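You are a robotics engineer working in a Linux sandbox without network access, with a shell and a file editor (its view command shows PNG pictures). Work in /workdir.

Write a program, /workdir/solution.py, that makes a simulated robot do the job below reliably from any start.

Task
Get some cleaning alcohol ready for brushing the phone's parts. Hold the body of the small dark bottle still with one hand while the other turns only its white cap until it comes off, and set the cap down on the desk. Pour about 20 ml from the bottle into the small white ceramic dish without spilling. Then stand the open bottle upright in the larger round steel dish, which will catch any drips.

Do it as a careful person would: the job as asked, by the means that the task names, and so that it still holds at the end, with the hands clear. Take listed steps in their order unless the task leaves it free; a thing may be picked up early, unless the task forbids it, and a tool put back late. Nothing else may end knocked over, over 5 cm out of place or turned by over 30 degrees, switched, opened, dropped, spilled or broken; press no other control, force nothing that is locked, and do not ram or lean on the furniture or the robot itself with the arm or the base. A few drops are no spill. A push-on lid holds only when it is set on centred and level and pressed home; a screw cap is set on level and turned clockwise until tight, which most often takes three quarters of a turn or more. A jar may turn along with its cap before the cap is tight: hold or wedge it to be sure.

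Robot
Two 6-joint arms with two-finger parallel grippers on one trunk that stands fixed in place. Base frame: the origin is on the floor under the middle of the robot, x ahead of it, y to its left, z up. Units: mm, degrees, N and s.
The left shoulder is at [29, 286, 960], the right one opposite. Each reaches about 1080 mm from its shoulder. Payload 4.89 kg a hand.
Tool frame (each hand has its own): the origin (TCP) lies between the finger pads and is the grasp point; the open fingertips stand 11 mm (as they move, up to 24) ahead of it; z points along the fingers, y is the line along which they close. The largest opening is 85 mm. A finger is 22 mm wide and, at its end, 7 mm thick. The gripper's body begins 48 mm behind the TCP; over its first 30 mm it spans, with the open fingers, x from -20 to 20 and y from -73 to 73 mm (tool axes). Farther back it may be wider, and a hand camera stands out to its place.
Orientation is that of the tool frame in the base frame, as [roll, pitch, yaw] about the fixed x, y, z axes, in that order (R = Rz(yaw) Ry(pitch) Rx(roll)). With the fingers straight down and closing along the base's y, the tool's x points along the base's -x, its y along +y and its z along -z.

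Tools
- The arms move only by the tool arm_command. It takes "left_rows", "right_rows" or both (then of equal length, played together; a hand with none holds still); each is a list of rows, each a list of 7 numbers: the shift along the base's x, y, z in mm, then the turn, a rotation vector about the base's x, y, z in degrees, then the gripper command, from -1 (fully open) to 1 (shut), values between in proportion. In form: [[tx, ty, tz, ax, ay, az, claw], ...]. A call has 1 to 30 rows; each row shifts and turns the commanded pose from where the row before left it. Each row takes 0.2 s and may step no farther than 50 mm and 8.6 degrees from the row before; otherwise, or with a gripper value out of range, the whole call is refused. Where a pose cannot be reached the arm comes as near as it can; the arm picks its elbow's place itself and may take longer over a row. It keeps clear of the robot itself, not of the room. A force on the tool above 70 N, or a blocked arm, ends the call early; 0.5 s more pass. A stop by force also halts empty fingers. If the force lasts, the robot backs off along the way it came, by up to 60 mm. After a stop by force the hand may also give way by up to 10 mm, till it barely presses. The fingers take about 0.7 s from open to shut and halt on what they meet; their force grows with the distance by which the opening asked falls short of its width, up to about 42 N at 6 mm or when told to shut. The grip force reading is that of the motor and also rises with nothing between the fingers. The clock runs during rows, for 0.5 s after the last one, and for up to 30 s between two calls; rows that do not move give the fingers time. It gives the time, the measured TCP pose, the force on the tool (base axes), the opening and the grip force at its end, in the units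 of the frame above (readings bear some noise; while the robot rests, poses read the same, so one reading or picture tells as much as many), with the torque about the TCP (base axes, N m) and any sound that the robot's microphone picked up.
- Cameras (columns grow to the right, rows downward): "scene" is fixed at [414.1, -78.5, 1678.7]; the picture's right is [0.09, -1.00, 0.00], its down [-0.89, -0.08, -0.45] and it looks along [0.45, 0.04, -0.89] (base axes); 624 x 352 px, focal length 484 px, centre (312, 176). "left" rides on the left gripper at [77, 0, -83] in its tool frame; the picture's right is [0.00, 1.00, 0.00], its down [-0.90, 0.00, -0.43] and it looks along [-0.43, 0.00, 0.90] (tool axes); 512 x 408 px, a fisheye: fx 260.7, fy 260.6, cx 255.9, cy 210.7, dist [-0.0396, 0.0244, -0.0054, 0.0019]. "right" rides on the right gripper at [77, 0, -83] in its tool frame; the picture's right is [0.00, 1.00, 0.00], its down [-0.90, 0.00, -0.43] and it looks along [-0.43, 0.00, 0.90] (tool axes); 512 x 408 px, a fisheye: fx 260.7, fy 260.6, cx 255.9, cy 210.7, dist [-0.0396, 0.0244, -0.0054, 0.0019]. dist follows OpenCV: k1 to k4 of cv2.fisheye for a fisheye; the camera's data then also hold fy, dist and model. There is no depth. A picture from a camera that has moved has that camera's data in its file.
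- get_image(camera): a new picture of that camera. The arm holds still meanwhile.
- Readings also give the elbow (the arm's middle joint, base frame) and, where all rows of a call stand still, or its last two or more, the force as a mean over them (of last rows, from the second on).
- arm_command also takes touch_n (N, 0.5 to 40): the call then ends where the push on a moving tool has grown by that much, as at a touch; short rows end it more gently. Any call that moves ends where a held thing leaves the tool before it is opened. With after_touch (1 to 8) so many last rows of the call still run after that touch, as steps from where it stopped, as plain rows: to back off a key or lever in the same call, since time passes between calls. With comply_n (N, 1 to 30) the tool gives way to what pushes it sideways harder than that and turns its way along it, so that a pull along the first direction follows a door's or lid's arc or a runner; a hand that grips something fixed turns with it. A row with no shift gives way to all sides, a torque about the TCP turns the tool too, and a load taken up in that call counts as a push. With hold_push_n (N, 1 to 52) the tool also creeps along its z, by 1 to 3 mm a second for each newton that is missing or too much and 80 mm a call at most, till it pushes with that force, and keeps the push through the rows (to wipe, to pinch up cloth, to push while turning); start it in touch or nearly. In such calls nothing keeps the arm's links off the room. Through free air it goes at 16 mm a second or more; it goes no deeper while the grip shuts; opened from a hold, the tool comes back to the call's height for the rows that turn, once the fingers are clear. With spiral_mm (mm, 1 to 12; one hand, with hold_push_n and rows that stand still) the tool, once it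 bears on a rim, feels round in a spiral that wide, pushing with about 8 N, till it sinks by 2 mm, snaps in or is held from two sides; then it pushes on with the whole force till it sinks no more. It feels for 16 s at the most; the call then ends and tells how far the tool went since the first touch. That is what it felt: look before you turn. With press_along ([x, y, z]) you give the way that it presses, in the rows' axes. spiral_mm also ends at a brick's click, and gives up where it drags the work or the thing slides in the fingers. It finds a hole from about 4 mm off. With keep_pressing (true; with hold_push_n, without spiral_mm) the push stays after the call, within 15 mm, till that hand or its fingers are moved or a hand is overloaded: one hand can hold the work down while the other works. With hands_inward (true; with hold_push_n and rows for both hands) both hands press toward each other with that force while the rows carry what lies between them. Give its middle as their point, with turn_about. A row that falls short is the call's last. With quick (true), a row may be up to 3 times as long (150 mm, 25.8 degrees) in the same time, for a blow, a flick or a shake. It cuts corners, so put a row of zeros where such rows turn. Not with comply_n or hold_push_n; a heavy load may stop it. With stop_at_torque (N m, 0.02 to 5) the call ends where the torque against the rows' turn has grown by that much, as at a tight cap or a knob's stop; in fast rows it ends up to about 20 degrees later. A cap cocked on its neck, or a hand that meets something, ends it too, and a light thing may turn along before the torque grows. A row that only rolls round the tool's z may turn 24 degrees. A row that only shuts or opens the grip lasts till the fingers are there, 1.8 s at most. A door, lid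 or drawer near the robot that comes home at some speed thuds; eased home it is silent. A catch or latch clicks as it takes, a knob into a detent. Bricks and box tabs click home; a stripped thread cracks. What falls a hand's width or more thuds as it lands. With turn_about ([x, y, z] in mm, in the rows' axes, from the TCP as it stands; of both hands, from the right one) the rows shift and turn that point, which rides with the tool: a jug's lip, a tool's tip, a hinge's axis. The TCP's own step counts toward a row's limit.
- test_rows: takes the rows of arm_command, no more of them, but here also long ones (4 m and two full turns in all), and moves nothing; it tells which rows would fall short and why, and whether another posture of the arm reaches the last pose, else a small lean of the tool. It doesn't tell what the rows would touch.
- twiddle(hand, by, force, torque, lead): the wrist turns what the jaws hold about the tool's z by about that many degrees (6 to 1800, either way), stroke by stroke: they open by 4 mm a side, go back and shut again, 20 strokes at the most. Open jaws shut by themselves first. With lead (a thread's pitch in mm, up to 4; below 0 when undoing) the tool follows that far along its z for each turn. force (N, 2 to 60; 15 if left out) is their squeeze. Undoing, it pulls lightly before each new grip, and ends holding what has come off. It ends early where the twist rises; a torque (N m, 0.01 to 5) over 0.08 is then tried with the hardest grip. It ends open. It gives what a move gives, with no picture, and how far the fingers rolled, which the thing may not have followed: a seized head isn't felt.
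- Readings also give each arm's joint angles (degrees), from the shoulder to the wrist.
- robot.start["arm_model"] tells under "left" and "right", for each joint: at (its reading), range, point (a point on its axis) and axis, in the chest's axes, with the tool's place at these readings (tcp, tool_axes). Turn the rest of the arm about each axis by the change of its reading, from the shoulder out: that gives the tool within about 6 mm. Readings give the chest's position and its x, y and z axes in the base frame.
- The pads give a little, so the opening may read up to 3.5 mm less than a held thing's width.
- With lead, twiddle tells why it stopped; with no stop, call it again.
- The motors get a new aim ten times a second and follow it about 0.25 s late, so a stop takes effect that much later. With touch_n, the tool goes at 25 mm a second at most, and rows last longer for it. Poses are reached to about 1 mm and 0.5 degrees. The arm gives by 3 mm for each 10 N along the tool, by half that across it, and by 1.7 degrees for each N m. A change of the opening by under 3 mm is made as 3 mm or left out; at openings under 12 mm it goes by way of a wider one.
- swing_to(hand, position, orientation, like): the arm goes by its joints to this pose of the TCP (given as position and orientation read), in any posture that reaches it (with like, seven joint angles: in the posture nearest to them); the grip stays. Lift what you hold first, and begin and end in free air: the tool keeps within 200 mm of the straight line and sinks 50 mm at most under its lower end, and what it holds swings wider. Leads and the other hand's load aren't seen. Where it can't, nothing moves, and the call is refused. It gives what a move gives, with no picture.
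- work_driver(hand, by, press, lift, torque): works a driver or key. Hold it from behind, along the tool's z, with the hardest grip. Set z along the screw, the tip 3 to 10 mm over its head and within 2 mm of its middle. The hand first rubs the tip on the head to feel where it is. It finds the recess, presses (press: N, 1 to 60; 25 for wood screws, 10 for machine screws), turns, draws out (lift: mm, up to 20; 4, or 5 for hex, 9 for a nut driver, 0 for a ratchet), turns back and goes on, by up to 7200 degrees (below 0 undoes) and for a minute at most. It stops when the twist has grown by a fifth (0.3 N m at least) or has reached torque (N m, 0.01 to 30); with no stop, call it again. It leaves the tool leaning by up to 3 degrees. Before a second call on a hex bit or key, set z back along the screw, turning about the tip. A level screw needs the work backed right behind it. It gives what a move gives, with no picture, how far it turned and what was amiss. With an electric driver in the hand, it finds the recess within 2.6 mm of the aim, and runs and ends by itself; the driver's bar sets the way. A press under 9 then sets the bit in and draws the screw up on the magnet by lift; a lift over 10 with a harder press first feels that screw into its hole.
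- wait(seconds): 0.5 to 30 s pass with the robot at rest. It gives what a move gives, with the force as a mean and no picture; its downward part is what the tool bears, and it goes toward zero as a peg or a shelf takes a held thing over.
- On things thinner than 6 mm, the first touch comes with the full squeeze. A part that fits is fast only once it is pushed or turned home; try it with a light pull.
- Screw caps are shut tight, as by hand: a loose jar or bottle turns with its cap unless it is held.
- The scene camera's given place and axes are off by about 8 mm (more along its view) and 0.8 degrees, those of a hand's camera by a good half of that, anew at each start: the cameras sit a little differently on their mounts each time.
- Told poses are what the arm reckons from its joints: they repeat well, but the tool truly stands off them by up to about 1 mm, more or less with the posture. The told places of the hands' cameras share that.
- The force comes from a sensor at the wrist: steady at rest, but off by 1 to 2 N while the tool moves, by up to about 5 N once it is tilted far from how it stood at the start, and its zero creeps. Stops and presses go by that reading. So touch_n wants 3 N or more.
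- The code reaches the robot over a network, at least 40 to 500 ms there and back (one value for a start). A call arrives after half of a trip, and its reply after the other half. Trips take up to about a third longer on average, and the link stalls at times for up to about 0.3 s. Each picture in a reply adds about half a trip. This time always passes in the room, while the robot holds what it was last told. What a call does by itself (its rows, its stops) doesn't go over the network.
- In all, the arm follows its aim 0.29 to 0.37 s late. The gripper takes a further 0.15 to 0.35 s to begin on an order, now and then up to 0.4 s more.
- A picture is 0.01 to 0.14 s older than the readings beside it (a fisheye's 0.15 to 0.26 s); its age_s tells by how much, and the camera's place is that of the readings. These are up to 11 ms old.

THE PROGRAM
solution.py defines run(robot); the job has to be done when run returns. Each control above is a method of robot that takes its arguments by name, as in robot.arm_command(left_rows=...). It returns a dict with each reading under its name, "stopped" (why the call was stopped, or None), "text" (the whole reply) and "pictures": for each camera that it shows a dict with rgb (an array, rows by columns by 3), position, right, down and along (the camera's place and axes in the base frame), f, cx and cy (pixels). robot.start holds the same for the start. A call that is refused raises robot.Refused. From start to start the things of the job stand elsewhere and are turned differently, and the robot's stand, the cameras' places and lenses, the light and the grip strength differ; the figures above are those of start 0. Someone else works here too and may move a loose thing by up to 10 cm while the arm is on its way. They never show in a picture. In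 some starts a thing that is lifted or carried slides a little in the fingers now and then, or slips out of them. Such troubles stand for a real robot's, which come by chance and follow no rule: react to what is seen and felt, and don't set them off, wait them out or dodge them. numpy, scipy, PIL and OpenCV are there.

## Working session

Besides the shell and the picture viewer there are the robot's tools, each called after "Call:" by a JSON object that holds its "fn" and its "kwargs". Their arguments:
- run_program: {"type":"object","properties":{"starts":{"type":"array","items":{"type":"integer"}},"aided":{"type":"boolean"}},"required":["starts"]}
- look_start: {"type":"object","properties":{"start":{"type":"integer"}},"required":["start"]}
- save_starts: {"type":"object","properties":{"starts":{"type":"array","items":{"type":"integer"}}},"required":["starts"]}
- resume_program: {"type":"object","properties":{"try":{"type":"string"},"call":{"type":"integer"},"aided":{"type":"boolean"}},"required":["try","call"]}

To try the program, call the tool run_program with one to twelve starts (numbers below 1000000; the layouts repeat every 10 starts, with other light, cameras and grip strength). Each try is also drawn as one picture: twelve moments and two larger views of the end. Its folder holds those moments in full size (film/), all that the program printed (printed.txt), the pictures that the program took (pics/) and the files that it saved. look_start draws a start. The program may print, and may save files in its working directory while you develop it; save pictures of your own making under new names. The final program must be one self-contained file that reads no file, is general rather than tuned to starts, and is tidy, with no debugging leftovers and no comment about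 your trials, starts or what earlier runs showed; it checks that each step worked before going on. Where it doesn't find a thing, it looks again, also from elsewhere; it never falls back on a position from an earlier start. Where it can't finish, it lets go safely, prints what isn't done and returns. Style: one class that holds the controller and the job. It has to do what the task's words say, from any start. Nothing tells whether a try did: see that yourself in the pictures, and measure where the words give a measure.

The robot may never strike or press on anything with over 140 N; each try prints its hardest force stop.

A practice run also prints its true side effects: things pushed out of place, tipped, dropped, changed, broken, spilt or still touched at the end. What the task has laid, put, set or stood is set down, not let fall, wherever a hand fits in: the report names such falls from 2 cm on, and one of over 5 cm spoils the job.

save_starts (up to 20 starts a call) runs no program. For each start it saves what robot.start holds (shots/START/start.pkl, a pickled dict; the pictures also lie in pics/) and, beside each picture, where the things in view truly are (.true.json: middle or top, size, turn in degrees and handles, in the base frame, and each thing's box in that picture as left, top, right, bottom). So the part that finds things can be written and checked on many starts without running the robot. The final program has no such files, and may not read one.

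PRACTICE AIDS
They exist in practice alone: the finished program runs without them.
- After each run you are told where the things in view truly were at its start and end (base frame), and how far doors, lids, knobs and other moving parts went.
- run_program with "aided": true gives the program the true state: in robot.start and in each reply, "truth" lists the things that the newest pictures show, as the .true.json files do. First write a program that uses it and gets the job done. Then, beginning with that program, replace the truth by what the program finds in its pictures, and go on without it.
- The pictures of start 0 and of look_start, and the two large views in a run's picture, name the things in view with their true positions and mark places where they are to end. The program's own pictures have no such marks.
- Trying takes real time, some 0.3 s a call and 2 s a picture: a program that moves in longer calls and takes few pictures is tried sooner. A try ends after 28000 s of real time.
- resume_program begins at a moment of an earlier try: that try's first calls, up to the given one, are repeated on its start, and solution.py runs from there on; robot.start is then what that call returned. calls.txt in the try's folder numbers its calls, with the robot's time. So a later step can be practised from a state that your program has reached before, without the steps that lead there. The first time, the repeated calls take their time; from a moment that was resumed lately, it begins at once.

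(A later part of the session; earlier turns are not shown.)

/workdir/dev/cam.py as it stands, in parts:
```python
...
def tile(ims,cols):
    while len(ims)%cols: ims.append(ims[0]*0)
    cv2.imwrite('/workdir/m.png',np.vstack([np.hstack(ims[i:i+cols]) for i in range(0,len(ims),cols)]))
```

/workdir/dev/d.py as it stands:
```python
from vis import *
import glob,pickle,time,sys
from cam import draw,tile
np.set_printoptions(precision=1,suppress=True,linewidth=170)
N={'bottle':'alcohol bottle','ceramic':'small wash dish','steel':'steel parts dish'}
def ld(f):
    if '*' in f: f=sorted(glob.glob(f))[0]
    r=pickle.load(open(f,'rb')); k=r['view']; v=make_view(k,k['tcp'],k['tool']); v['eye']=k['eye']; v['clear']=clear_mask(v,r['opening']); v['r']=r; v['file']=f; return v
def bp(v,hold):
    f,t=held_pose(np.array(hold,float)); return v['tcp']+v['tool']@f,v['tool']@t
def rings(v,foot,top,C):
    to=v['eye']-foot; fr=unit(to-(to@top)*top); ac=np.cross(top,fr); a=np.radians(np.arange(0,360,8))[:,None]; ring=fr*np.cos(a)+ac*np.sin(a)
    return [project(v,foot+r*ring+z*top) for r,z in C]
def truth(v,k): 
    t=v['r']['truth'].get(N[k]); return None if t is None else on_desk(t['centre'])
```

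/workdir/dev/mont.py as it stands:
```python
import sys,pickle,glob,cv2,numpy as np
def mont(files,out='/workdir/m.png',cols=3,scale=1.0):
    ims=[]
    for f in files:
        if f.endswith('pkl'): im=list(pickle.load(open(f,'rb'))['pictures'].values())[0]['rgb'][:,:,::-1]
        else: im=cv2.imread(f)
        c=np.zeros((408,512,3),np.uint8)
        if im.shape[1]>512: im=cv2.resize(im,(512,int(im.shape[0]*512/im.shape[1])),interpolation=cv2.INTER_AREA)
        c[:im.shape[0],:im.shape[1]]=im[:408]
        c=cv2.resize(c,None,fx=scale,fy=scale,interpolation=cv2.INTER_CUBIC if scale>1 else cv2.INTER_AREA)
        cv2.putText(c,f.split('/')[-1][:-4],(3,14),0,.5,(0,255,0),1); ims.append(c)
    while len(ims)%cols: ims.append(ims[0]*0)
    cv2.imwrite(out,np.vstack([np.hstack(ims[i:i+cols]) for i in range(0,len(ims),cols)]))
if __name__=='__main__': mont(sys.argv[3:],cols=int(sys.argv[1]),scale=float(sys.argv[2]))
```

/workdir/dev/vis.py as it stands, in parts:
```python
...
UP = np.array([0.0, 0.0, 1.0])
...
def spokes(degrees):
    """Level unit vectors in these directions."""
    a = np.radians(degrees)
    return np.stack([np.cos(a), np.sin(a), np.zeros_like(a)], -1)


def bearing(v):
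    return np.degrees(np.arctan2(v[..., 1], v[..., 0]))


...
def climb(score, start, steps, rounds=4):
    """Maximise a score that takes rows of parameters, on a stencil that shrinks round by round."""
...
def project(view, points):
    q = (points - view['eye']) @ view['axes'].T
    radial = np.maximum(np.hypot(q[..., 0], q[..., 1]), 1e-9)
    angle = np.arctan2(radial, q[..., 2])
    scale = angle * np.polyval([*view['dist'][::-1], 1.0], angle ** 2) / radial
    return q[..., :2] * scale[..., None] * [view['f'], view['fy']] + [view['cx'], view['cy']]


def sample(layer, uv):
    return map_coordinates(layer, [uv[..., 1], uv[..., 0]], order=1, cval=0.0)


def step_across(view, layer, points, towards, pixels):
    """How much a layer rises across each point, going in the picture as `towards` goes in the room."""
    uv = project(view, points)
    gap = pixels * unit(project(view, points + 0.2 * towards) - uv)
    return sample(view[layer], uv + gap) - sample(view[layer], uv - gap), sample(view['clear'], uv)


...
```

```bash
cd /workdir; grep -E '^ ?#?60|^60' runs/011_start37/calls.txt | cut -c1-600; grep -E 'held' runs/011_start35/log.txt | awk '{print $2,$3,$4,$5,$6}' | tr '\n' ';' | cut -c1-1500; cd dev; python3 mont.py 3 1 ../runs/011_start35/v05[345]*.pkl ../runs/011_start30/v05[012]*.pkl
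```

```text
60 136.4 s arm_command
[ 0.9 -0.1 -3.9 10.5];[ 0.9 -0.1 -3.9 10.5];t70 open_bottle/attempt twidd l [819.9;fingers rolled: -340.0 strokes: 3;[ 1.1 -1. -3.7 10.5];[ 0.7 -1.1 -3.9 10.5];[ 0.7 -0.9 -3.7 10.5];[ 0.7 -1. -3.7 10.5];[ 0.4 -1.1 -4.1 10.5];[ 0.5 -1.4 -3.9 10.5];[ 0.4 -1.1 -3.9 10.5];[ 0.5 -0.9 -3.9 10.5];[ 0.2 -0.9 -3.9 10.8];[ 0.4 -0.8 -4.1 10.8];[ 0.9 -0.7 -4.4 10.5];[ 0.7 -1.1 -4.1 10.5];[ 0.9 -1.5 -3.9 10.8];[ 0.9 -1. -4.1 10.8];[ 1.1 -1.5 -3.5 10.8];[-0.5 -1.9 -3.5 10. ];[-0.3 -1.6 -3.6 10. ];[ 0.5 -1.1 -4.1 10.5];[ 0.5 -1.1 -4.1 10.5];[ 0.3 -1. -4.1 10.5];[ 0.9 -1.1 -3.9 10.8];[ 0.9 -1.2 -3.9 10.8];[-0.3 -1.1 -3.5 10.5] 0.47;[-0.3 -1.1 -3.4 10.5] 0.47;[ 0.2 -1. -4.1 10.5];[ 0.2 -0.9 -3.9 10.5];[ 0.7 -1.4 -3.7 10.8];[ 0.5 -0.9 -3.7 10.5];[ 0.9 -1. -3.7 10.5];[-1.9 -0.2 -9.2 16.8] 0.42;[-2. -0.3 -9.3 16.8] 0.45;[-1.9 -0.9 -9. 17. ];[-1.9 -0.8 -8.8 17. ];[-2. -0.9 -9. 17. ];[-2. -1.2 -8.7 17.2] 0.52;[-1.9 -0.9 -8.5 17.2] 0.59;[-2. -0.3 -9. 16.8] 0.57;[-2. -0.3 -9. 16.8] 0.58;[-2. -1. -9. 16.8] 0.60;[-1.9 -1. -8.7 17. ];[-1.9 -1.1 -8.5 17. ];[-1.9 -1. -8.8 17. ];[-1.5 -1.1 -8.7 17.2] 0.60;[-1.9 0.2 -8.5 17.2] 0.58;[-2. -0.1 -8.1 17.2] 0.57;[-1.8 -0.3 -8.1 17. ];[-1.8 0.1 -8.7 17. ];[-1.6 -0.1 -8.6 17.2] 0.67;[ -4.8 -0.3 -12.2 18.8];[ -4.1 -0. -11.8 19.5];[ 1.2 0. -3.9 11.;[ 1.3 0.2 -4.2 10.8];[ 1.8 0.4 -4.7 10.8];[ 1.7 0.1 -3.9 10.5];[ 1.2 0.1 -3.7 10.8];[ 1.4 -0.7 -1.7 10.2];[ 1.4 -0.3 -2.4 10.2];[ 1.2 -0.2 -2.4 10.;[ 1.9 -0.2 -2.2 10.;[ 1.2 -0.2 -2.2 10.2];
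```

View /workdir/m.png

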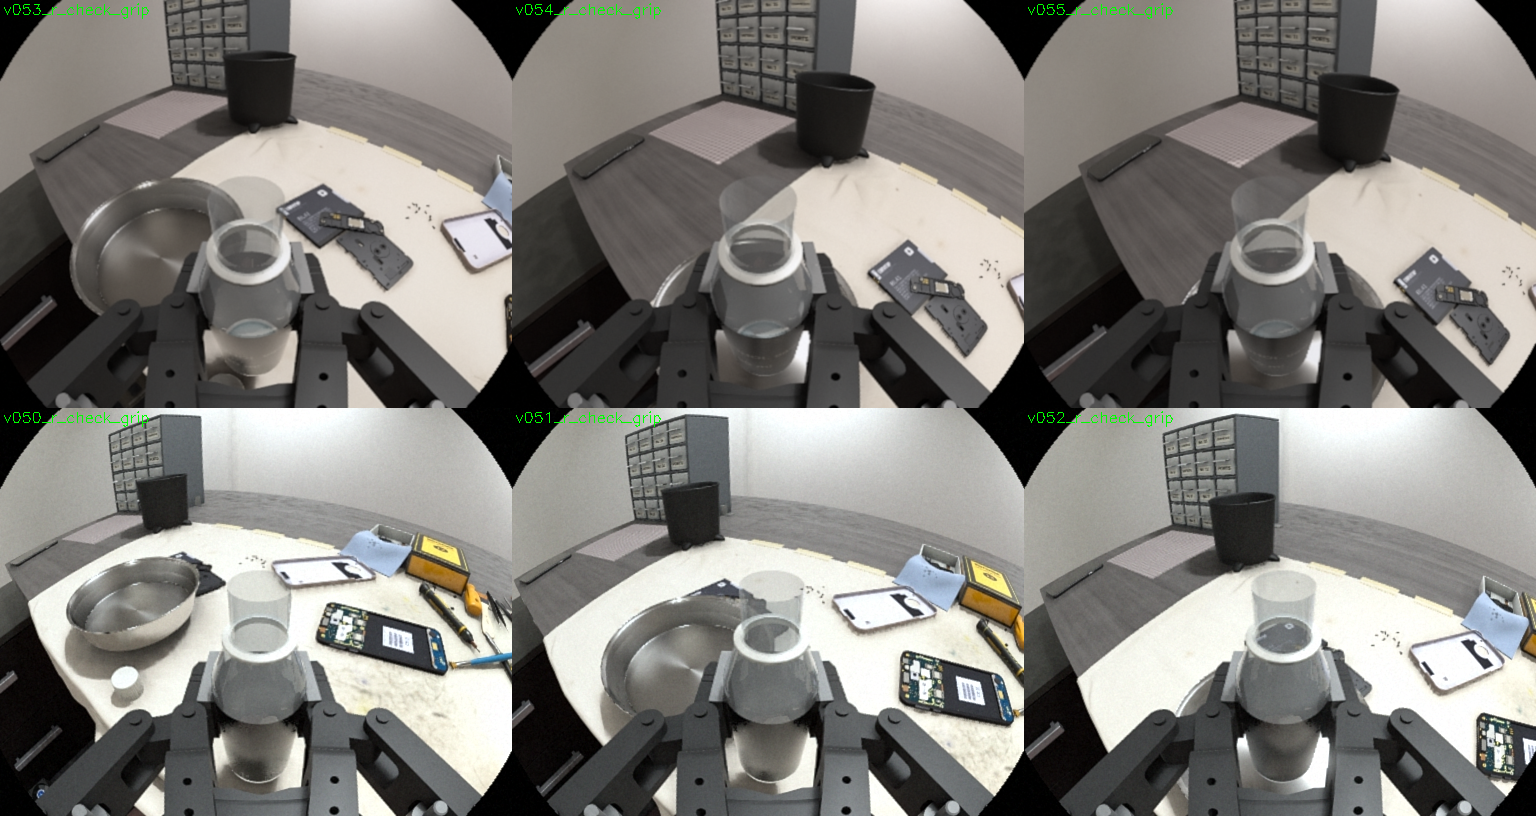

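```bash
cd /workdir/dev
cat > t12.py <<'E'
from d import *
def rim3(v,g):
    out=spokes(np.arange(0,360,3.))
    def sc(P):
        pts=P[:,None]+39.5*out+28.2*UP; r,c=step_across(v,'grey',pts,out,1.); t,_=step_across(v,'tint',pts,out,1.5)
        return ((np.tanh(np.abs(r)/.25)+np.tanh(-t/.05)/2)*c).sum(-1)/c.sum(-1)
    return climb(sc,g,[1,1,1.])
ims=[]
for s in (30,35):
  row=[]
  for tag in ('0','85','88','91','100'):
    v=ld(f'../runs/011_start{s}/v*_{tag}_at65.pkl'); g,q=rim3(v,truth(v,'ceramic')); print(s,tag,g,round(q,2),v['eye']-g)
    a=bearing(g-v['eye'])+np.linspace(-150,150,300); z=np.arange(28,2,-.125)
    P=g+(25.8+.32*z)[:,None,None]*spokes(a)+z[:,None,None]*UP; uv=project(v,P).astype(np.float32)
    t=sample(v['tint'],uv); t=np.clip(128+1500*(t-np.median(t[:40])),0,255).astype(np.uint8); im=cv2.cvtColor(t,cv2.COLOR_GRAY2BGR)
    im2=cv2.remap(v['rgb'][:,:,::-1],uv[...,0],uv[...,1],cv2.INTER_CUBIC); im2=np.clip((im2-np.median(im2))*3.+128,0,255).astype(np.uint8)
    for i in (im,im2):
      for zz in range(4,28,2): cv2.putText(i,f'{zz}-',(0,(28-zz)*8+3),0,.3,(0,0,255),1); i[(28-zz)*8,140:160:4]=(0,0,255)
    row.append(np.vstack([im,im2]))
  ims+=row
tile(ims,5)
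E
python3 t12.py; cp ../m.png ../m1.png; python3 mont.py 3 1 ../runs/011_start35/v*_{0,88}_at65.pkl  ../runs/011_start35/v*_88_flow.pkl ../runs/011_start30/v*_0_at{0,25,40}.pkl
```

```text
30 0 [ 780.6 -264.8  751.8] 0.68 [-55.8   4.  123.2]
30 85 [ 780.6 -264.5  751.5] 0.7 [-55.    4.4 123. ]
30 88 [ 780.6 -264.8  751.5] 0.68 [-55.7   5.5 124.6]
30 91 [ 780.6 -264.9  751.5] 0.69 [-54.4   2.5 122.7]
30 100 [ 780.8 -264.8  751.5] 0.7 [-53.2   2.1 122.7]
35 0 [ 750.  -276.   752.5] 0.72 [-53.4   4.4 117.1]
35 85 [ 750.  -276.   752.9] 0.73 [-53.4   2.9 117.2]
35 88 [ 750.  -275.8  752.5] 0.72 [-52.9   2.2 117.8]
35 91 [ 750.1 -276.4  752.6] 0.77 [-39.6  -5.3 111.3]
35 100 [ 750.1 -276.4  752.5] 0.8 [-39.1  -5.5 112. ]
```

View /workdir/m1.png

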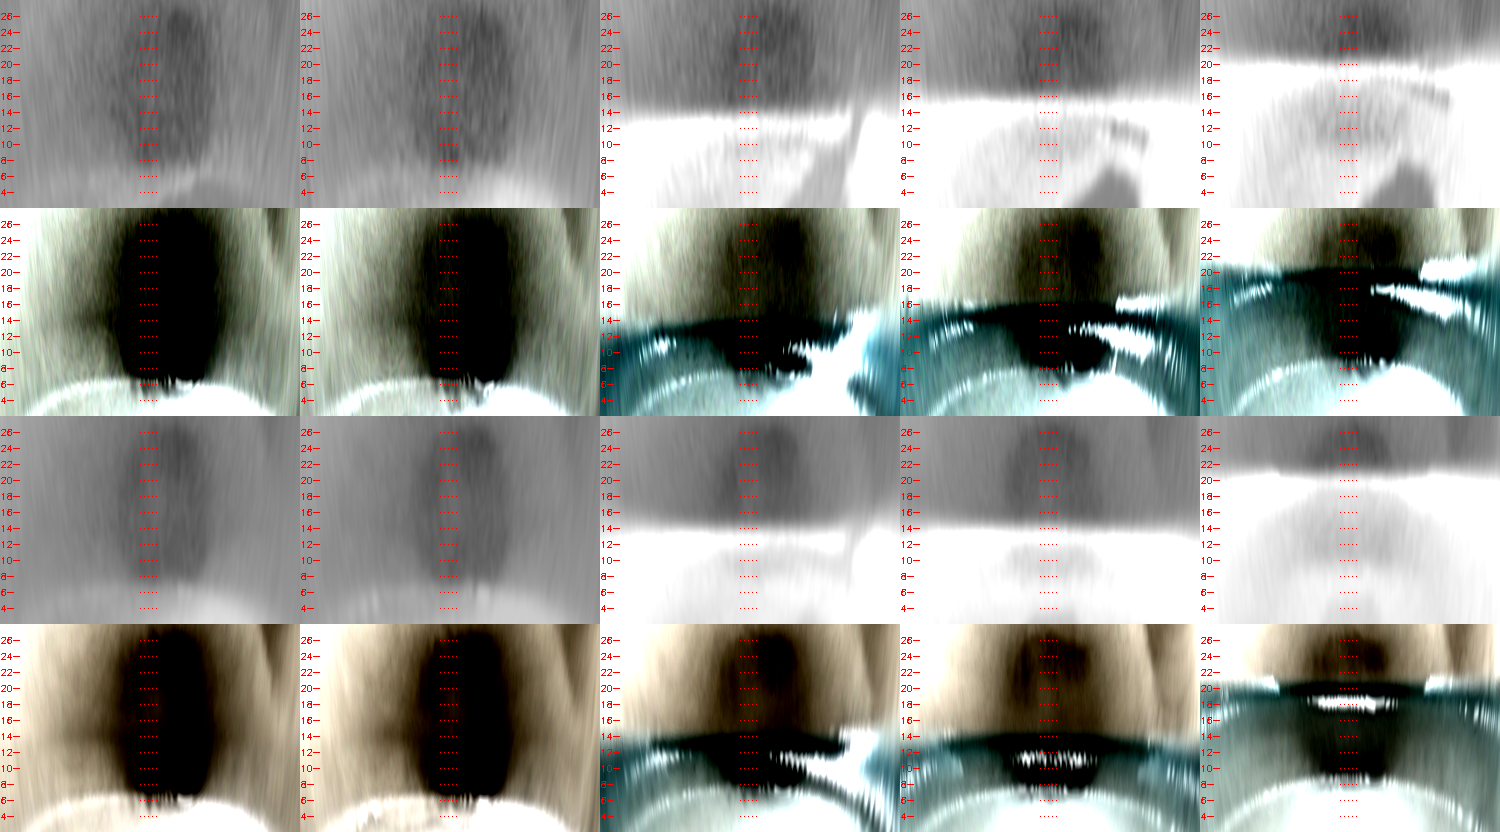

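View /workdir/m.png

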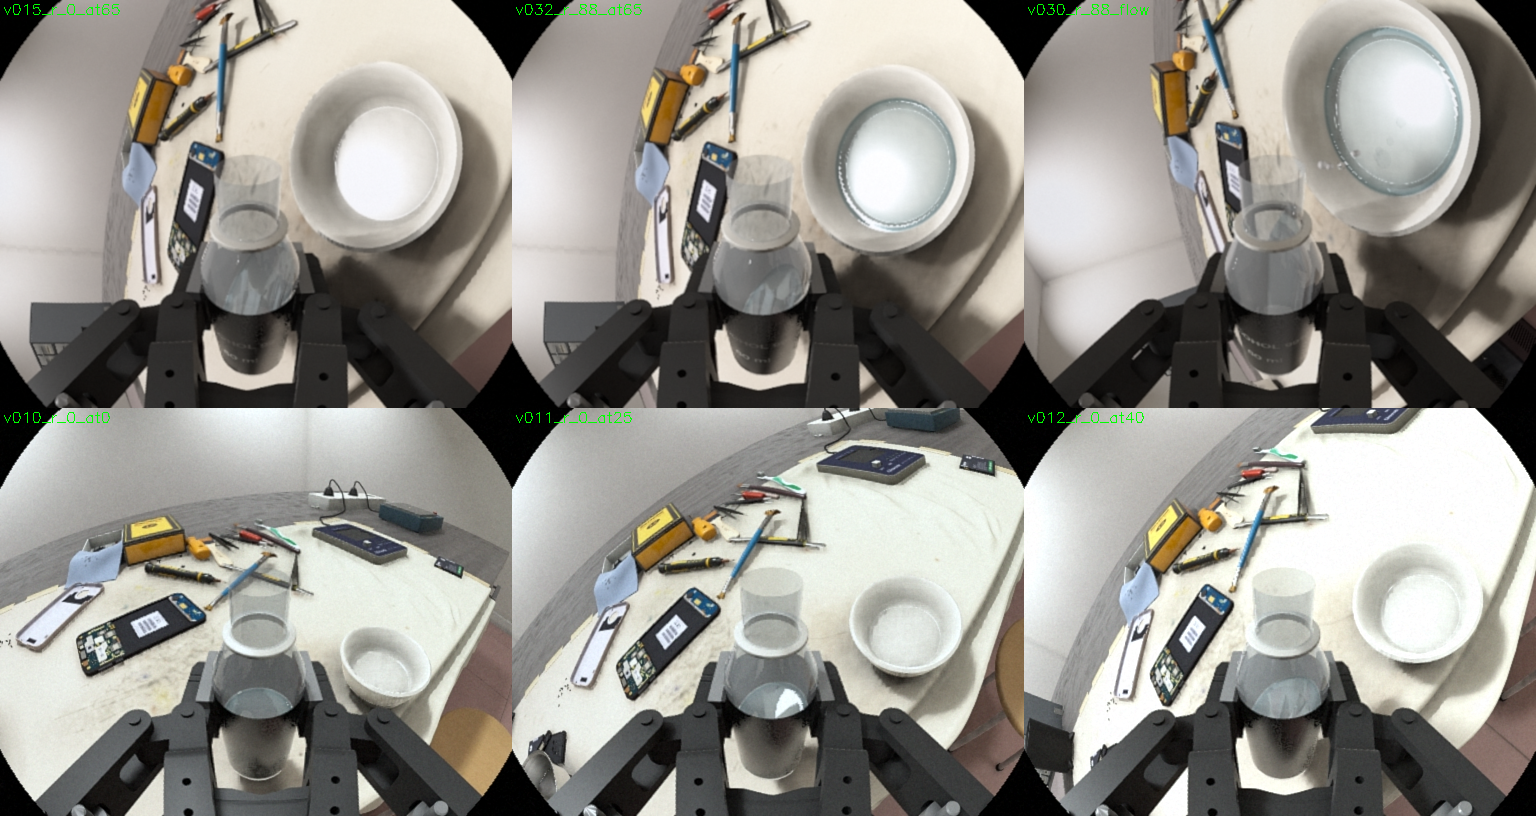

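```bash
cd /workdir/dev; cat vis.py
```

```text
"""Open the alcohol bottle, pour 20 ml into the ceramic dish, stand the bottle in the steel dish.

Lengths are in mm, angles in degrees, and places in the robot's base frame.
"""
import itertools

import cv2
import numpy as np
from scipy.ndimage import map_coordinates
from scipy.spatial.transform import Rotation

UP = np.array([0.0, 0.0, 1.0])
DESK_Z = 750.0
DESK_X = (640.0, 1030.0)            # the part of the desk that is searched
DESK_Y = (-540.0, 540.0)
MAP_STEP = 2.0
NUDGE_MM = 130.0                    # how far a thing is looked for round its last place

# The bottle, with heights from its foot.
BODY_R = 17.8
LABEL_Z = (4.6, 69.2)
COLLAR_R, COLLAR_Z = (9.0, 11.8), (94.1, 94.7)
MOUTH_R, MOUTH_Z = 9.0, 113.0
INNER_R = 16.3
CAP_R, CAP_Z = 12.0, (97.5, 115.7)

# Radius and height of the things as they stand on the desk.
SIZES = {'bottle': (BODY_R, CAP_Z[1]), 'cap': (CAP_R, 18.0), 'ceramic': (39.5, 28.2), 'steel': (74.0, 41.0)}

OPEN_MM = 85.0
GRIP_Z, GRIP_PITCH = 58.0, 10.0     # where the fingers take the bottle, and how far they point down
# Edges of an open finger pad (tool axes): from, to, the way to the lighter side, and the number of samples.
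PAD_EDGES = (((-7, 42.4, 9.4), (7, 42.4, 9.4), (0, -1, 0), 6),
             ((-10.8, 42.4, -20), (-10.8, 42.4, 5), (0, -1, 0), 7),
             ((10.8, 44, -25), (10.8, 44, 3), (0, 1, 0), 9),
             ((10.8, 49.1, -25), (10.8, 49.1, -8), (0, -1, 0), 6),
             ((10.8, 45, -27.7), (10.8, 48, -27.7), (0, 0, 1), 5))

# The arms.
HANDS = ('left', 'right')
OTHER = {'left': 'right', 'right': 'left'}
SIDE = {'left': -1, 'right': 1}
JOINTS = {'side': [0, 10, 0, 100, 0, -90, 0], 'top': [10, 10, 0, 90, 100, 90, 10]}
SIDE_REACH = 1025.0                 # from the arm's first axis, for a grasp from the side
TOP_REACH, LEAN_REACH = 868.0, 945.0    # the same from above, on an upright and on a leaning bottle
WRIST_Z = 366.0                     # from the bottle's foot to the wrist of the hand on its cap
CLEAR_Z = DESK_Z + 175
OUTLOOKS = (((600, -300, 980), 0, 35), ((620, -30, 980), 20, 35), ((700, 110, 990), 35, 40),
            ((720, -200, 960), -10, 45), ((700, -400, 990), 0, 40), ((760, -40, 1000), 15, 55))

# The job.
ATTEMPTS = 5
SURE = {'bottle': 0.42, 'ceramic': 0.33, 'steel': 0.35}
HOLD = np.array([0.0, 0.0, -1.0, GRIP_PITCH])
HOLD_LEEWAY = np.array([9.0, 4.0, 9.0, 8.0])
APPROACH = ((125, 55, 25), (50, 9, 10), (0, 0, 3))      # how far back and up the hand stops, and the leeway there
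CARRY_Z, LEG_MM = 14.0, 90.0
CAP_GRIP_Z, CAP_HEADING = 123.0, 150.0
POUR_WAY, POUR_HEADING, POUR_START = np.array([0.0, -1.0, 0.0]), -32.0, 120.0
LIP_SHORT, LIP_Z = 12.0, 49.0
STOW_SHORT = 15.0


# ---------------------------------------------------------------- geometry

def unit(v):
    return v / np.maximum(np.linalg.norm(v, axis=-1, keepdims=True), 1e-9)


def turn(axis, degrees):
    return Rotation.from_rotvec(np.multiply(axis, degrees), degrees=True).as_matrix()


def rotation_between(start, end):
    return Rotation.from_matrix(end @ start.T).as_rotvec(degrees=True)


def spokes(degrees):
    """Level unit vectors in these directions."""
    a = np.radians(degrees)
    return np.stack([np.cos(a), np.sin(a), np.zeros_like(a)], -1)


def bearing(v):
    return np.degrees(np.arctan2(v[..., 1], v[..., 0]))


def span(a, b):
    """Distance as seen from above."""
    return np.linalg.norm(a[..., :2] - b[..., :2], axis=-1)


def on_desk(xy):
    xy = np.asarray(xy, float)[..., :2]
    return np.concatenate([xy, np.full_like(xy[..., :1], DESK_Z)], -1)


def desk_grid(step):
    return on_desk(np.stack(np.meshgrid(np.arange(*DESK_X, step), np.arange(*DESK_Y, step), indexing='ij'), -1))


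def tool_axes(heading, pitch):
    """The tool frame that points along a heading, pitched down, with the camera on top."""
    return turn(UP, heading) @ turn([0, 1, 0], pitch) @ np.array([[0, 0, 1], [0, -1, 0], [1, 0, 0]], float)


REST_AXES = {'side': tool_axes(0, 35), 'top': tool_axes(180, 90)}


def climb(score, start, steps, rounds=4):
    """Maximise a score that takes rows of parameters, on a stencil that shrinks round by round."""
    stencil = np.array(list(itertools.product((0, -1, 1, -2, 2), repeat=len(start))), float)
    best, steps = np.asarray(start, float), np.asarray(steps, float)
    for _ in range(rounds):
        for _ in range(3):
            values = score(best + stencil * steps)
            pick = stencil[values.argmax()]
            best = best + pick * steps
            if np.abs(pick).max() < 2:
                break
        steps = steps / 2
    return best, float(values.max())


# ---------------------------------------------------------------- pictures

def make_view(picture, tcp, axes):
    """A hand camera's picture with the layers that the fits use; 'eye' is the camera's place."""
    rgb = np.log(cv2.GaussianBlur(picture['rgb'].astype(np.float32), (0, 0), 0.7) + 10)
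    tint = cv2.GaussianBlur((rgb[..., 1] + rgb[..., 2]) / 2 - rgb[..., 0], (0, 0), 0.6)
    return dict(picture, grey=rgb.mean(2), tint=tint, clear=np.ones_like(tint), tcp=tcp, tool=axes,
                eye=np.array(picture['position'], float),
                axes=np.array([picture['right'], picture['down'], picture['along']], float))


def project(view, points):
    q = (points - view['eye']) @ view['axes'].T
    radial = np.maximum(np.hypot(q[..., 0], q[..., 1]), 1e-9)
    angle = np.arctan2(radial, q[..., 2])
    scale = angle * np.polyval([*view['dist'][::-1], 1.0], angle ** 2) / radial
    return q[..., :2] * scale[..., None] * [view['f'], view['fy']] + [view['cx'], view['cy']]


def sample(layer, uv):
    return map_coordinates(layer, [uv[..., 1], uv[..., 0]], order=1, cval=0.0)


def step_across(view, layer, points, towards, pixels):
    """How much a layer rises across each point, going in the picture as `towards` goes in the room."""
    uv = project(view, points)
    gap = pixels * unit(project(view, points + 0.2 * towards) - uv)
    return sample(view[layer], uv + gap) - sample(view[layer], uv - gap), sample(view['clear'], uv)


def blank_out(view, mask, points):
    cv2.fillConvexPoly(mask, cv2.convexHull(np.round(project(view, points)).astype(np.int32)), 0)


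def clear_mask(view, opening):
    """1 where the picture shows the room, 0 on the hand's own fingers and outside the lens."""
    rows, columns = np.indices(view['grey'].shape)
    mask = (np.hypot(columns - view['cx'], rows - view['cy']) < 278).astype(np.float32)
    mask[:3], mask[-3:], mask[:, :3], mask[:, -3:] = 0, 0, 0, 0
    half, tip = opening / 2, 10 + 13 * np.sqrt(max(0.0, 1 - opening / OPEN_MM))
    prisms = [(20, [(-40, -68), (40, -68), (-40, -100), (40, -100)]), (0, [(-30, -46), (30, -46), (0, -90)])]
    for s in (1, -1):
        prisms += [(11.5, [(s * half, tip), (s * (half + 8), tip), (s * half, tip - 40), (s * (half + 15), tip - 40)]),
                   (20, [(s * (half + 2), tip - 41), (s * (half + 12), tip - 38), (s * 9, -88), (s * 19, -88)]),
                   (13, [(s * (half + 8), tip - 38), (s * (half + 30), tip - 39), (s * 70, -85), (s * 20, -85)])]
    for width, outline in prisms:
        corners = np.array([(x, y, z) for x in (width, -12) for y, z in outline])
        blank_out(view, mask, view['tcp'] + corners @ view['tool'].T)
    return mask


def mount_error(views):
    """How far a hand's camera sits from its told place (tool axes), from the edges of the open pads."""
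    points, lighter = [], []
    for start, end, normal, count in PAD_EDGES:
        for mirror in ((1, 1, 1), (1, -1, 1)):
            points += list(np.linspace(start, end, count) * mirror)
            lighter += [np.multiply(normal, mirror)] * count
    last = views[-1]
    view = dict(last, eye=np.zeros(3), axes=last['axes'] @ last['tool'], grey=np.mean([v['grey'] for v in views], 0))
    points = np.array(points) - (last['position'] - last['tcp']) @ last['tool']

    def score(errors, pixels=1.2):
        rise, _ = step_across(view, 'grey', points - errors[:, None], np.array(lighter), pixels)
        return np.tanh(rise / 0.6).mean(-1)

    rough = np.array(list(itertools.product(np.arange(-16, 16.1, 1.25), repeat=3)))
    return climb(score, rough[score(rough, 2.0).argmax()], [0.6] * 3)


# ---------------------------------------------------------------- the bottle

def bottle_likeness(view, feet):
    """How much each place looks like a dark upright cylinder with something light on top."""
    ahead = unit(on_desk(view['eye']) - feet)[..., None, :]
    across = np.cross(UP, ahead)
    heights = np.array([12.0, 24, 36, 48, 60])[:, None] * UP
    feet = feet[..., None, :]
    top = project(view, feet + CAP_Z[0] * UP)

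    def grey(points):
        return sample(view['grey'], project(view, points))

    strips = [grey(feet + heights + across * s + ahead * a) for s, a in ((-10, 14), (0, BODY_R), (10, 14))]
    inside = np.max(strips, 0)
    sides = sum(np.clip(grey(feet + heights + across * s) - inside, -0.3, 0.5).mean(-1) for s in (-23, 23))
    body = inside.mean(-1)
    below = np.clip(grey(feet + ahead * (BODY_R + 4))[..., 0] - inside[..., 0], -0.3, 0.4)
    above = np.clip(sample(view['grey'], top)[..., 0] - body, -0.3, 0.4)
    even = np.clip(np.std(np.concatenate(strips, -1), -1), 0, 0.5)
    corners = [feet + across * s + UP * z for s in (-23, 23) for z in (0, 60)]
    seen = np.min([sample(view['clear'], project(view, p))[..., 0] for p in corners], 0) > 0.9
    return (sides + below + above) / 1.8 - even, seen


def bottle_match(view, feet, tops, capped, pixels):
    """Edge agreement of bottles with these feet and unit axes."""
    feet, tops = feet[:, None], tops[:, None]
    to_eye = view['eye'] - feet
    level = to_eye - (to_eye * tops).sum(-1, keepdims=True) * tops
    front = unit(level)
    across = np.cross(tops, front)

    def arc(degrees):
        a = np.radians(degrees)[..., None]
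        return front * np.cos(a) + across * np.sin(a)

    def flanks(radius, heights):
        graze = np.degrees(np.arccos(np.minimum(radius / np.linalg.norm(level, axis=-1), 1)))
        return [(radius * arc(s * graze) + heights[:, None] * tops, arc(s * graze)) for s in (1, -1)]

    near, wide = arc(np.linspace(-50, 50, 9)), arc(np.linspace(-65, 65, 13))
    signed = [(BODY_R * near + LABEL_Z[0] * tops, -tops), (BODY_R * wide + LABEL_Z[1] * tops, tops),
              *flanks(BODY_R, np.linspace(9, 63, 7))]
    unsigned = []
    if capped:
        signed.append((CAP_R * wide + CAP_Z[1] * tops, tops))
        unsigned = [(-CAP_R * near + CAP_Z[1] * tops, tops), *flanks(CAP_R, np.linspace(100, 113, 5))]
    else:
        signed += [(COLLAR_R[1] * wide + COLLAR_Z[0] * tops, tops),
                   *[(COLLAR_R[0] * side + COLLAR_Z[1] * tops, side) for side in (near, -wide)]]
    total = weight = 0
    for i, (points, lighter) in enumerate(signed + unsigned):
        rise, clear = step_across(view, 'grey', feet + points, lighter, pixels)
        total = total + (np.tanh((rise if i < len(signed) else np.abs(rise)) / 0.3) * clear).sum(-1)
        weight = weight + 0.3 * points.shape[1] + 0.7 * clear.sum(-1)
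    return total / weight


def fit_standing_bottle(view, guess, capped):
    def score(places, pixels=1.3):
        return bottle_match(view, on_desk(places), np.tile(UP, (len(places), 1)), capped, pixels)

    rough, _ = climb(lambda places: score(places, 2.5), guess[:2], [2, 2], 2)
    place, quality = climb(score, rough, [1, 1])
    return on_desk(place), quality


def held_pose(holds):
    """A held bottle's foot and axis in tool axes, from its shift (x, y, z) and its lean about the tool's y."""
    lean = np.radians(holds[..., 3])
    tops = np.stack([np.cos(lean), np.zeros_like(lean), -np.sin(lean)], -1)
    return holds[..., :3] - GRIP_Z * tops, tops


def fit_held_bottle(view, hold, capped):
    """How the bottle sits in the fingers now, given how it sat before."""
    def score(holds, pixels=1.3):
        feet, tops = held_pose(holds)
        match = bottle_match(view, view['tcp'] + feet @ view['tool'].T, tops @ view['tool'].T, capped, pixels)
        return match - 0.002 * np.abs(holds - hold).sum(-1)

    rough = np.array(list(itertools.product(np.arange(-27, 12, 1.5), hold[1:2], np.arange(-15, 15.1, 1.5),
                                            hold[3] + np.arange(-21, 22, 3.0))))
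    starts = hold, rough[score(rough, 2.5).argmax()]
    return max((climb(score, start, [0.7, 0.4, 0.7, 1.0], 3) for start in starts), key=lambda fit: fit[1])


def liquid_level(view, foot, top):
    """The height at which the liquid's surface crosses the bottle's axis, and how strong its edge is.

    The camera looks in over the label, and the liquid tints the far wall blue.
    """
    away = foot - view['eye']
    far = unit(away - (away @ top) * top)
    a = np.radians(np.linspace(-60, 60, 41))[:, None]
    wall = INNER_R * (far * np.cos(a) + np.cross(top, far) * np.sin(a))
    levels = np.arange(4, 64, 0.2)
    heights = levels[:, None] - wall[:, 2] / top[2]
    points = foot + wall + heights[..., None] * top
    sight = view['eye'] - points
    crossing = wall + sight * ((LABEL_Z[1] - heights) / (sight @ top))[..., None]
    crossing -= (crossing @ top)[..., None] * top
    seen = (np.linalg.norm(crossing, axis=-1) < INNER_R - 1) & (heights > 4) & (heights < 60)
    rise, _ = step_across(view, 'tint', points, -top, 2.0)
    edge = (rise * seen).sum(1) / np.maximum(seen.sum(1), 12)
    return float(levels[edge.argmax()]), float(edge.max())


# ---------------------------------------------------------------- the dishes

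def rim_likeness(view, dish, step):
    """For each place of the desk grid, how well the picture's edges there run round this dish's rim."""
    radius, height = SIZES[dish]
    uv = project(view, desk_grid(step) + height * UP)
    clear = cv2.erode(sample(view['clear'], uv), np.ones((3, 3)))
    grey = cv2.GaussianBlur(sample(view['grey'], uv), (0, 0), 0.6)
    slope = (cv2.Sobel(grey, cv2.CV_32F, 0, 1) + 1j * cv2.Sobel(grey, cv2.CV_32F, 1, 0)) / 8
    doubled = slope ** 2 / (np.abs(slope) ** 2 + 0.015 ** 2) * clear
    ticks = np.arange(-int(radius / step) - 3, int(radius / step) + 4) * step
    offset = ticks[:, None] + 1j * ticks[None, :]
    ring = np.exp(-((np.abs(offset) - radius) / 2.0) ** 2)
    ring /= ring.sum()
    radial = np.exp(2j * np.angle(offset)) * ring

    def spread(layer, kernel):
        return cv2.filter2D(np.float32(layer), -1, np.float32(kernel), borderType=cv2.BORDER_CONSTANT)

    share = spread(clear, ring)
    agreement = spread(doubled.real, radial.real) + spread(doubled.imag, radial.imag)
    likeness = agreement / np.maximum(share, 0.8)
    if dish == 'ceramic':       # there is nothing dark in it
        disc = np.abs(offset) < radius - 3
        dark = clear * (grey < np.percentile(grey[clear > 0.5], 90) - 0.75)
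        likeness -= 2 * spread(dark, disc / disc.sum())
    return likeness, share > 0.45


def fit_rim(view, dish, guess):
    """The middle of a dish's foot, from its rim."""
    radius, height = SIZES[dish]
    outward = spokes(np.arange(0, 360, 5.0))

    def score(places, pixels=1.0):
        points = on_desk(places)[:, None] + radius * outward + height * UP
        rise, clear = step_across(view, 'grey', points, outward, pixels)
        strength = np.tanh(np.abs(rise) / 0.25)
        if dish == 'ceramic':       # it is as bright as the cloth, but less yellow
            strength = strength / 2 + np.tanh(-step_across(view, 'tint', points, outward, 1.5)[0] / 0.05)
        return (strength * clear).sum(-1) / np.maximum(clear.sum(-1), 0.6 * len(outward))

    rough, _ = climb(lambda places: score(places, 2.0), guess[:2], [2, 2], 1)
    place, quality = climb(score, rough, [1, 1])
    return on_desk(place), quality


def fit_thing(thing, view, guess, capped):
    return fit_standing_bottle(view, guess, capped) if thing == 'bottle' else fit_rim(view, thing, guess)


def locate(thing, views, capped, near=None):
    """The likeliest place of a thing in these views, and how well it matches there (0 to 1)."""
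    step = 3.0 if thing == 'bottle' else 1.5
    grid = desk_grid(step)
    allowed = np.ones(grid.shape[:2], bool) if near is None else span(grid, near) < NUDGE_MM
    grid = grid[allowed]
    maps = [bottle_likeness(view, grid) if thing == 'bottle' else [m[allowed] for m in rim_likeness(view, thing, step)]
            for view in views]
    likeness, seen = (np.array(layers) for layers in zip(*maps))
    score = (likeness * seen).sum(0) / np.maximum(seen.sum(0), min(len(views), 1.3))
    best = None, 0.0
    for _ in range(5):
        if not len(grid) or score.max() < 0.15:
            break
        peak = score.argmax()
        guess = grid[peak]
        witnesses = sorted(itertools.compress(views, seen[:, peak]), key=lambda view: span(view['eye'], guess))
        fits = [fit_thing(thing, view, guess, capped) for view in witnesses]
        quality = min(np.mean([q for _, q in fits]), score[peak])
        if quality > best[1]:
            best = fits[0][0], quality
        score[span(grid, guess) < 10] = 0
    return best


# ---------------------------------------------------------------- the desk

def free_room(views, places):
    """For each place of the desk grid, how far it is from the desk's edge and from anything but bare cloth."""
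    grid = desk_grid(MAP_STEP)
    middle = np.mean(list(places.values()), 0)
    bare, rows = np.zeros(grid.shape[:2], bool), []
    for view in views:
        uv = project(view, grid)
        seen = (sample(view['clear'], uv) > 0.9) & (span(grid, view['eye']) < 560)
        grey, tint = sample(view['grey'], uv), sample(view['tint'], uv)
        cloth = seen & (np.abs(grid[..., 0] - middle[0] - 20) < 40)
        if cloth.sum() > 500:
            bare |= seen & (grey > np.percentile(grey[cloth], 65) - 0.55) & (tint < np.median(tint[cloth]) + 0.1)
            rows.append(np.ma.array(grey[3:] - grey[:-3], mask=~(seen[3:] & seen[:-3])))
    rise = np.ma.median(np.ma.hstack(rows), axis=1).filled(0)
    xs = grid[2:-1, 0, 0]
    front = min(place[0] for place in places.values())
    drops = xs[(rise > 0.06) & (xs < front)]
    edge = drops.max() if len(drops) else front - BODY_R
    for thing, place in places.items():
        bare |= span(grid, place) < SIZES[thing][0] + 25
    bare &= grid[..., 0] > edge
    return cv2.distanceTransform(np.pad(bare, 1).astype(np.uint8), cv2.DIST_L2, 5)[1:-1, 1:-1] * MAP_STEP
```

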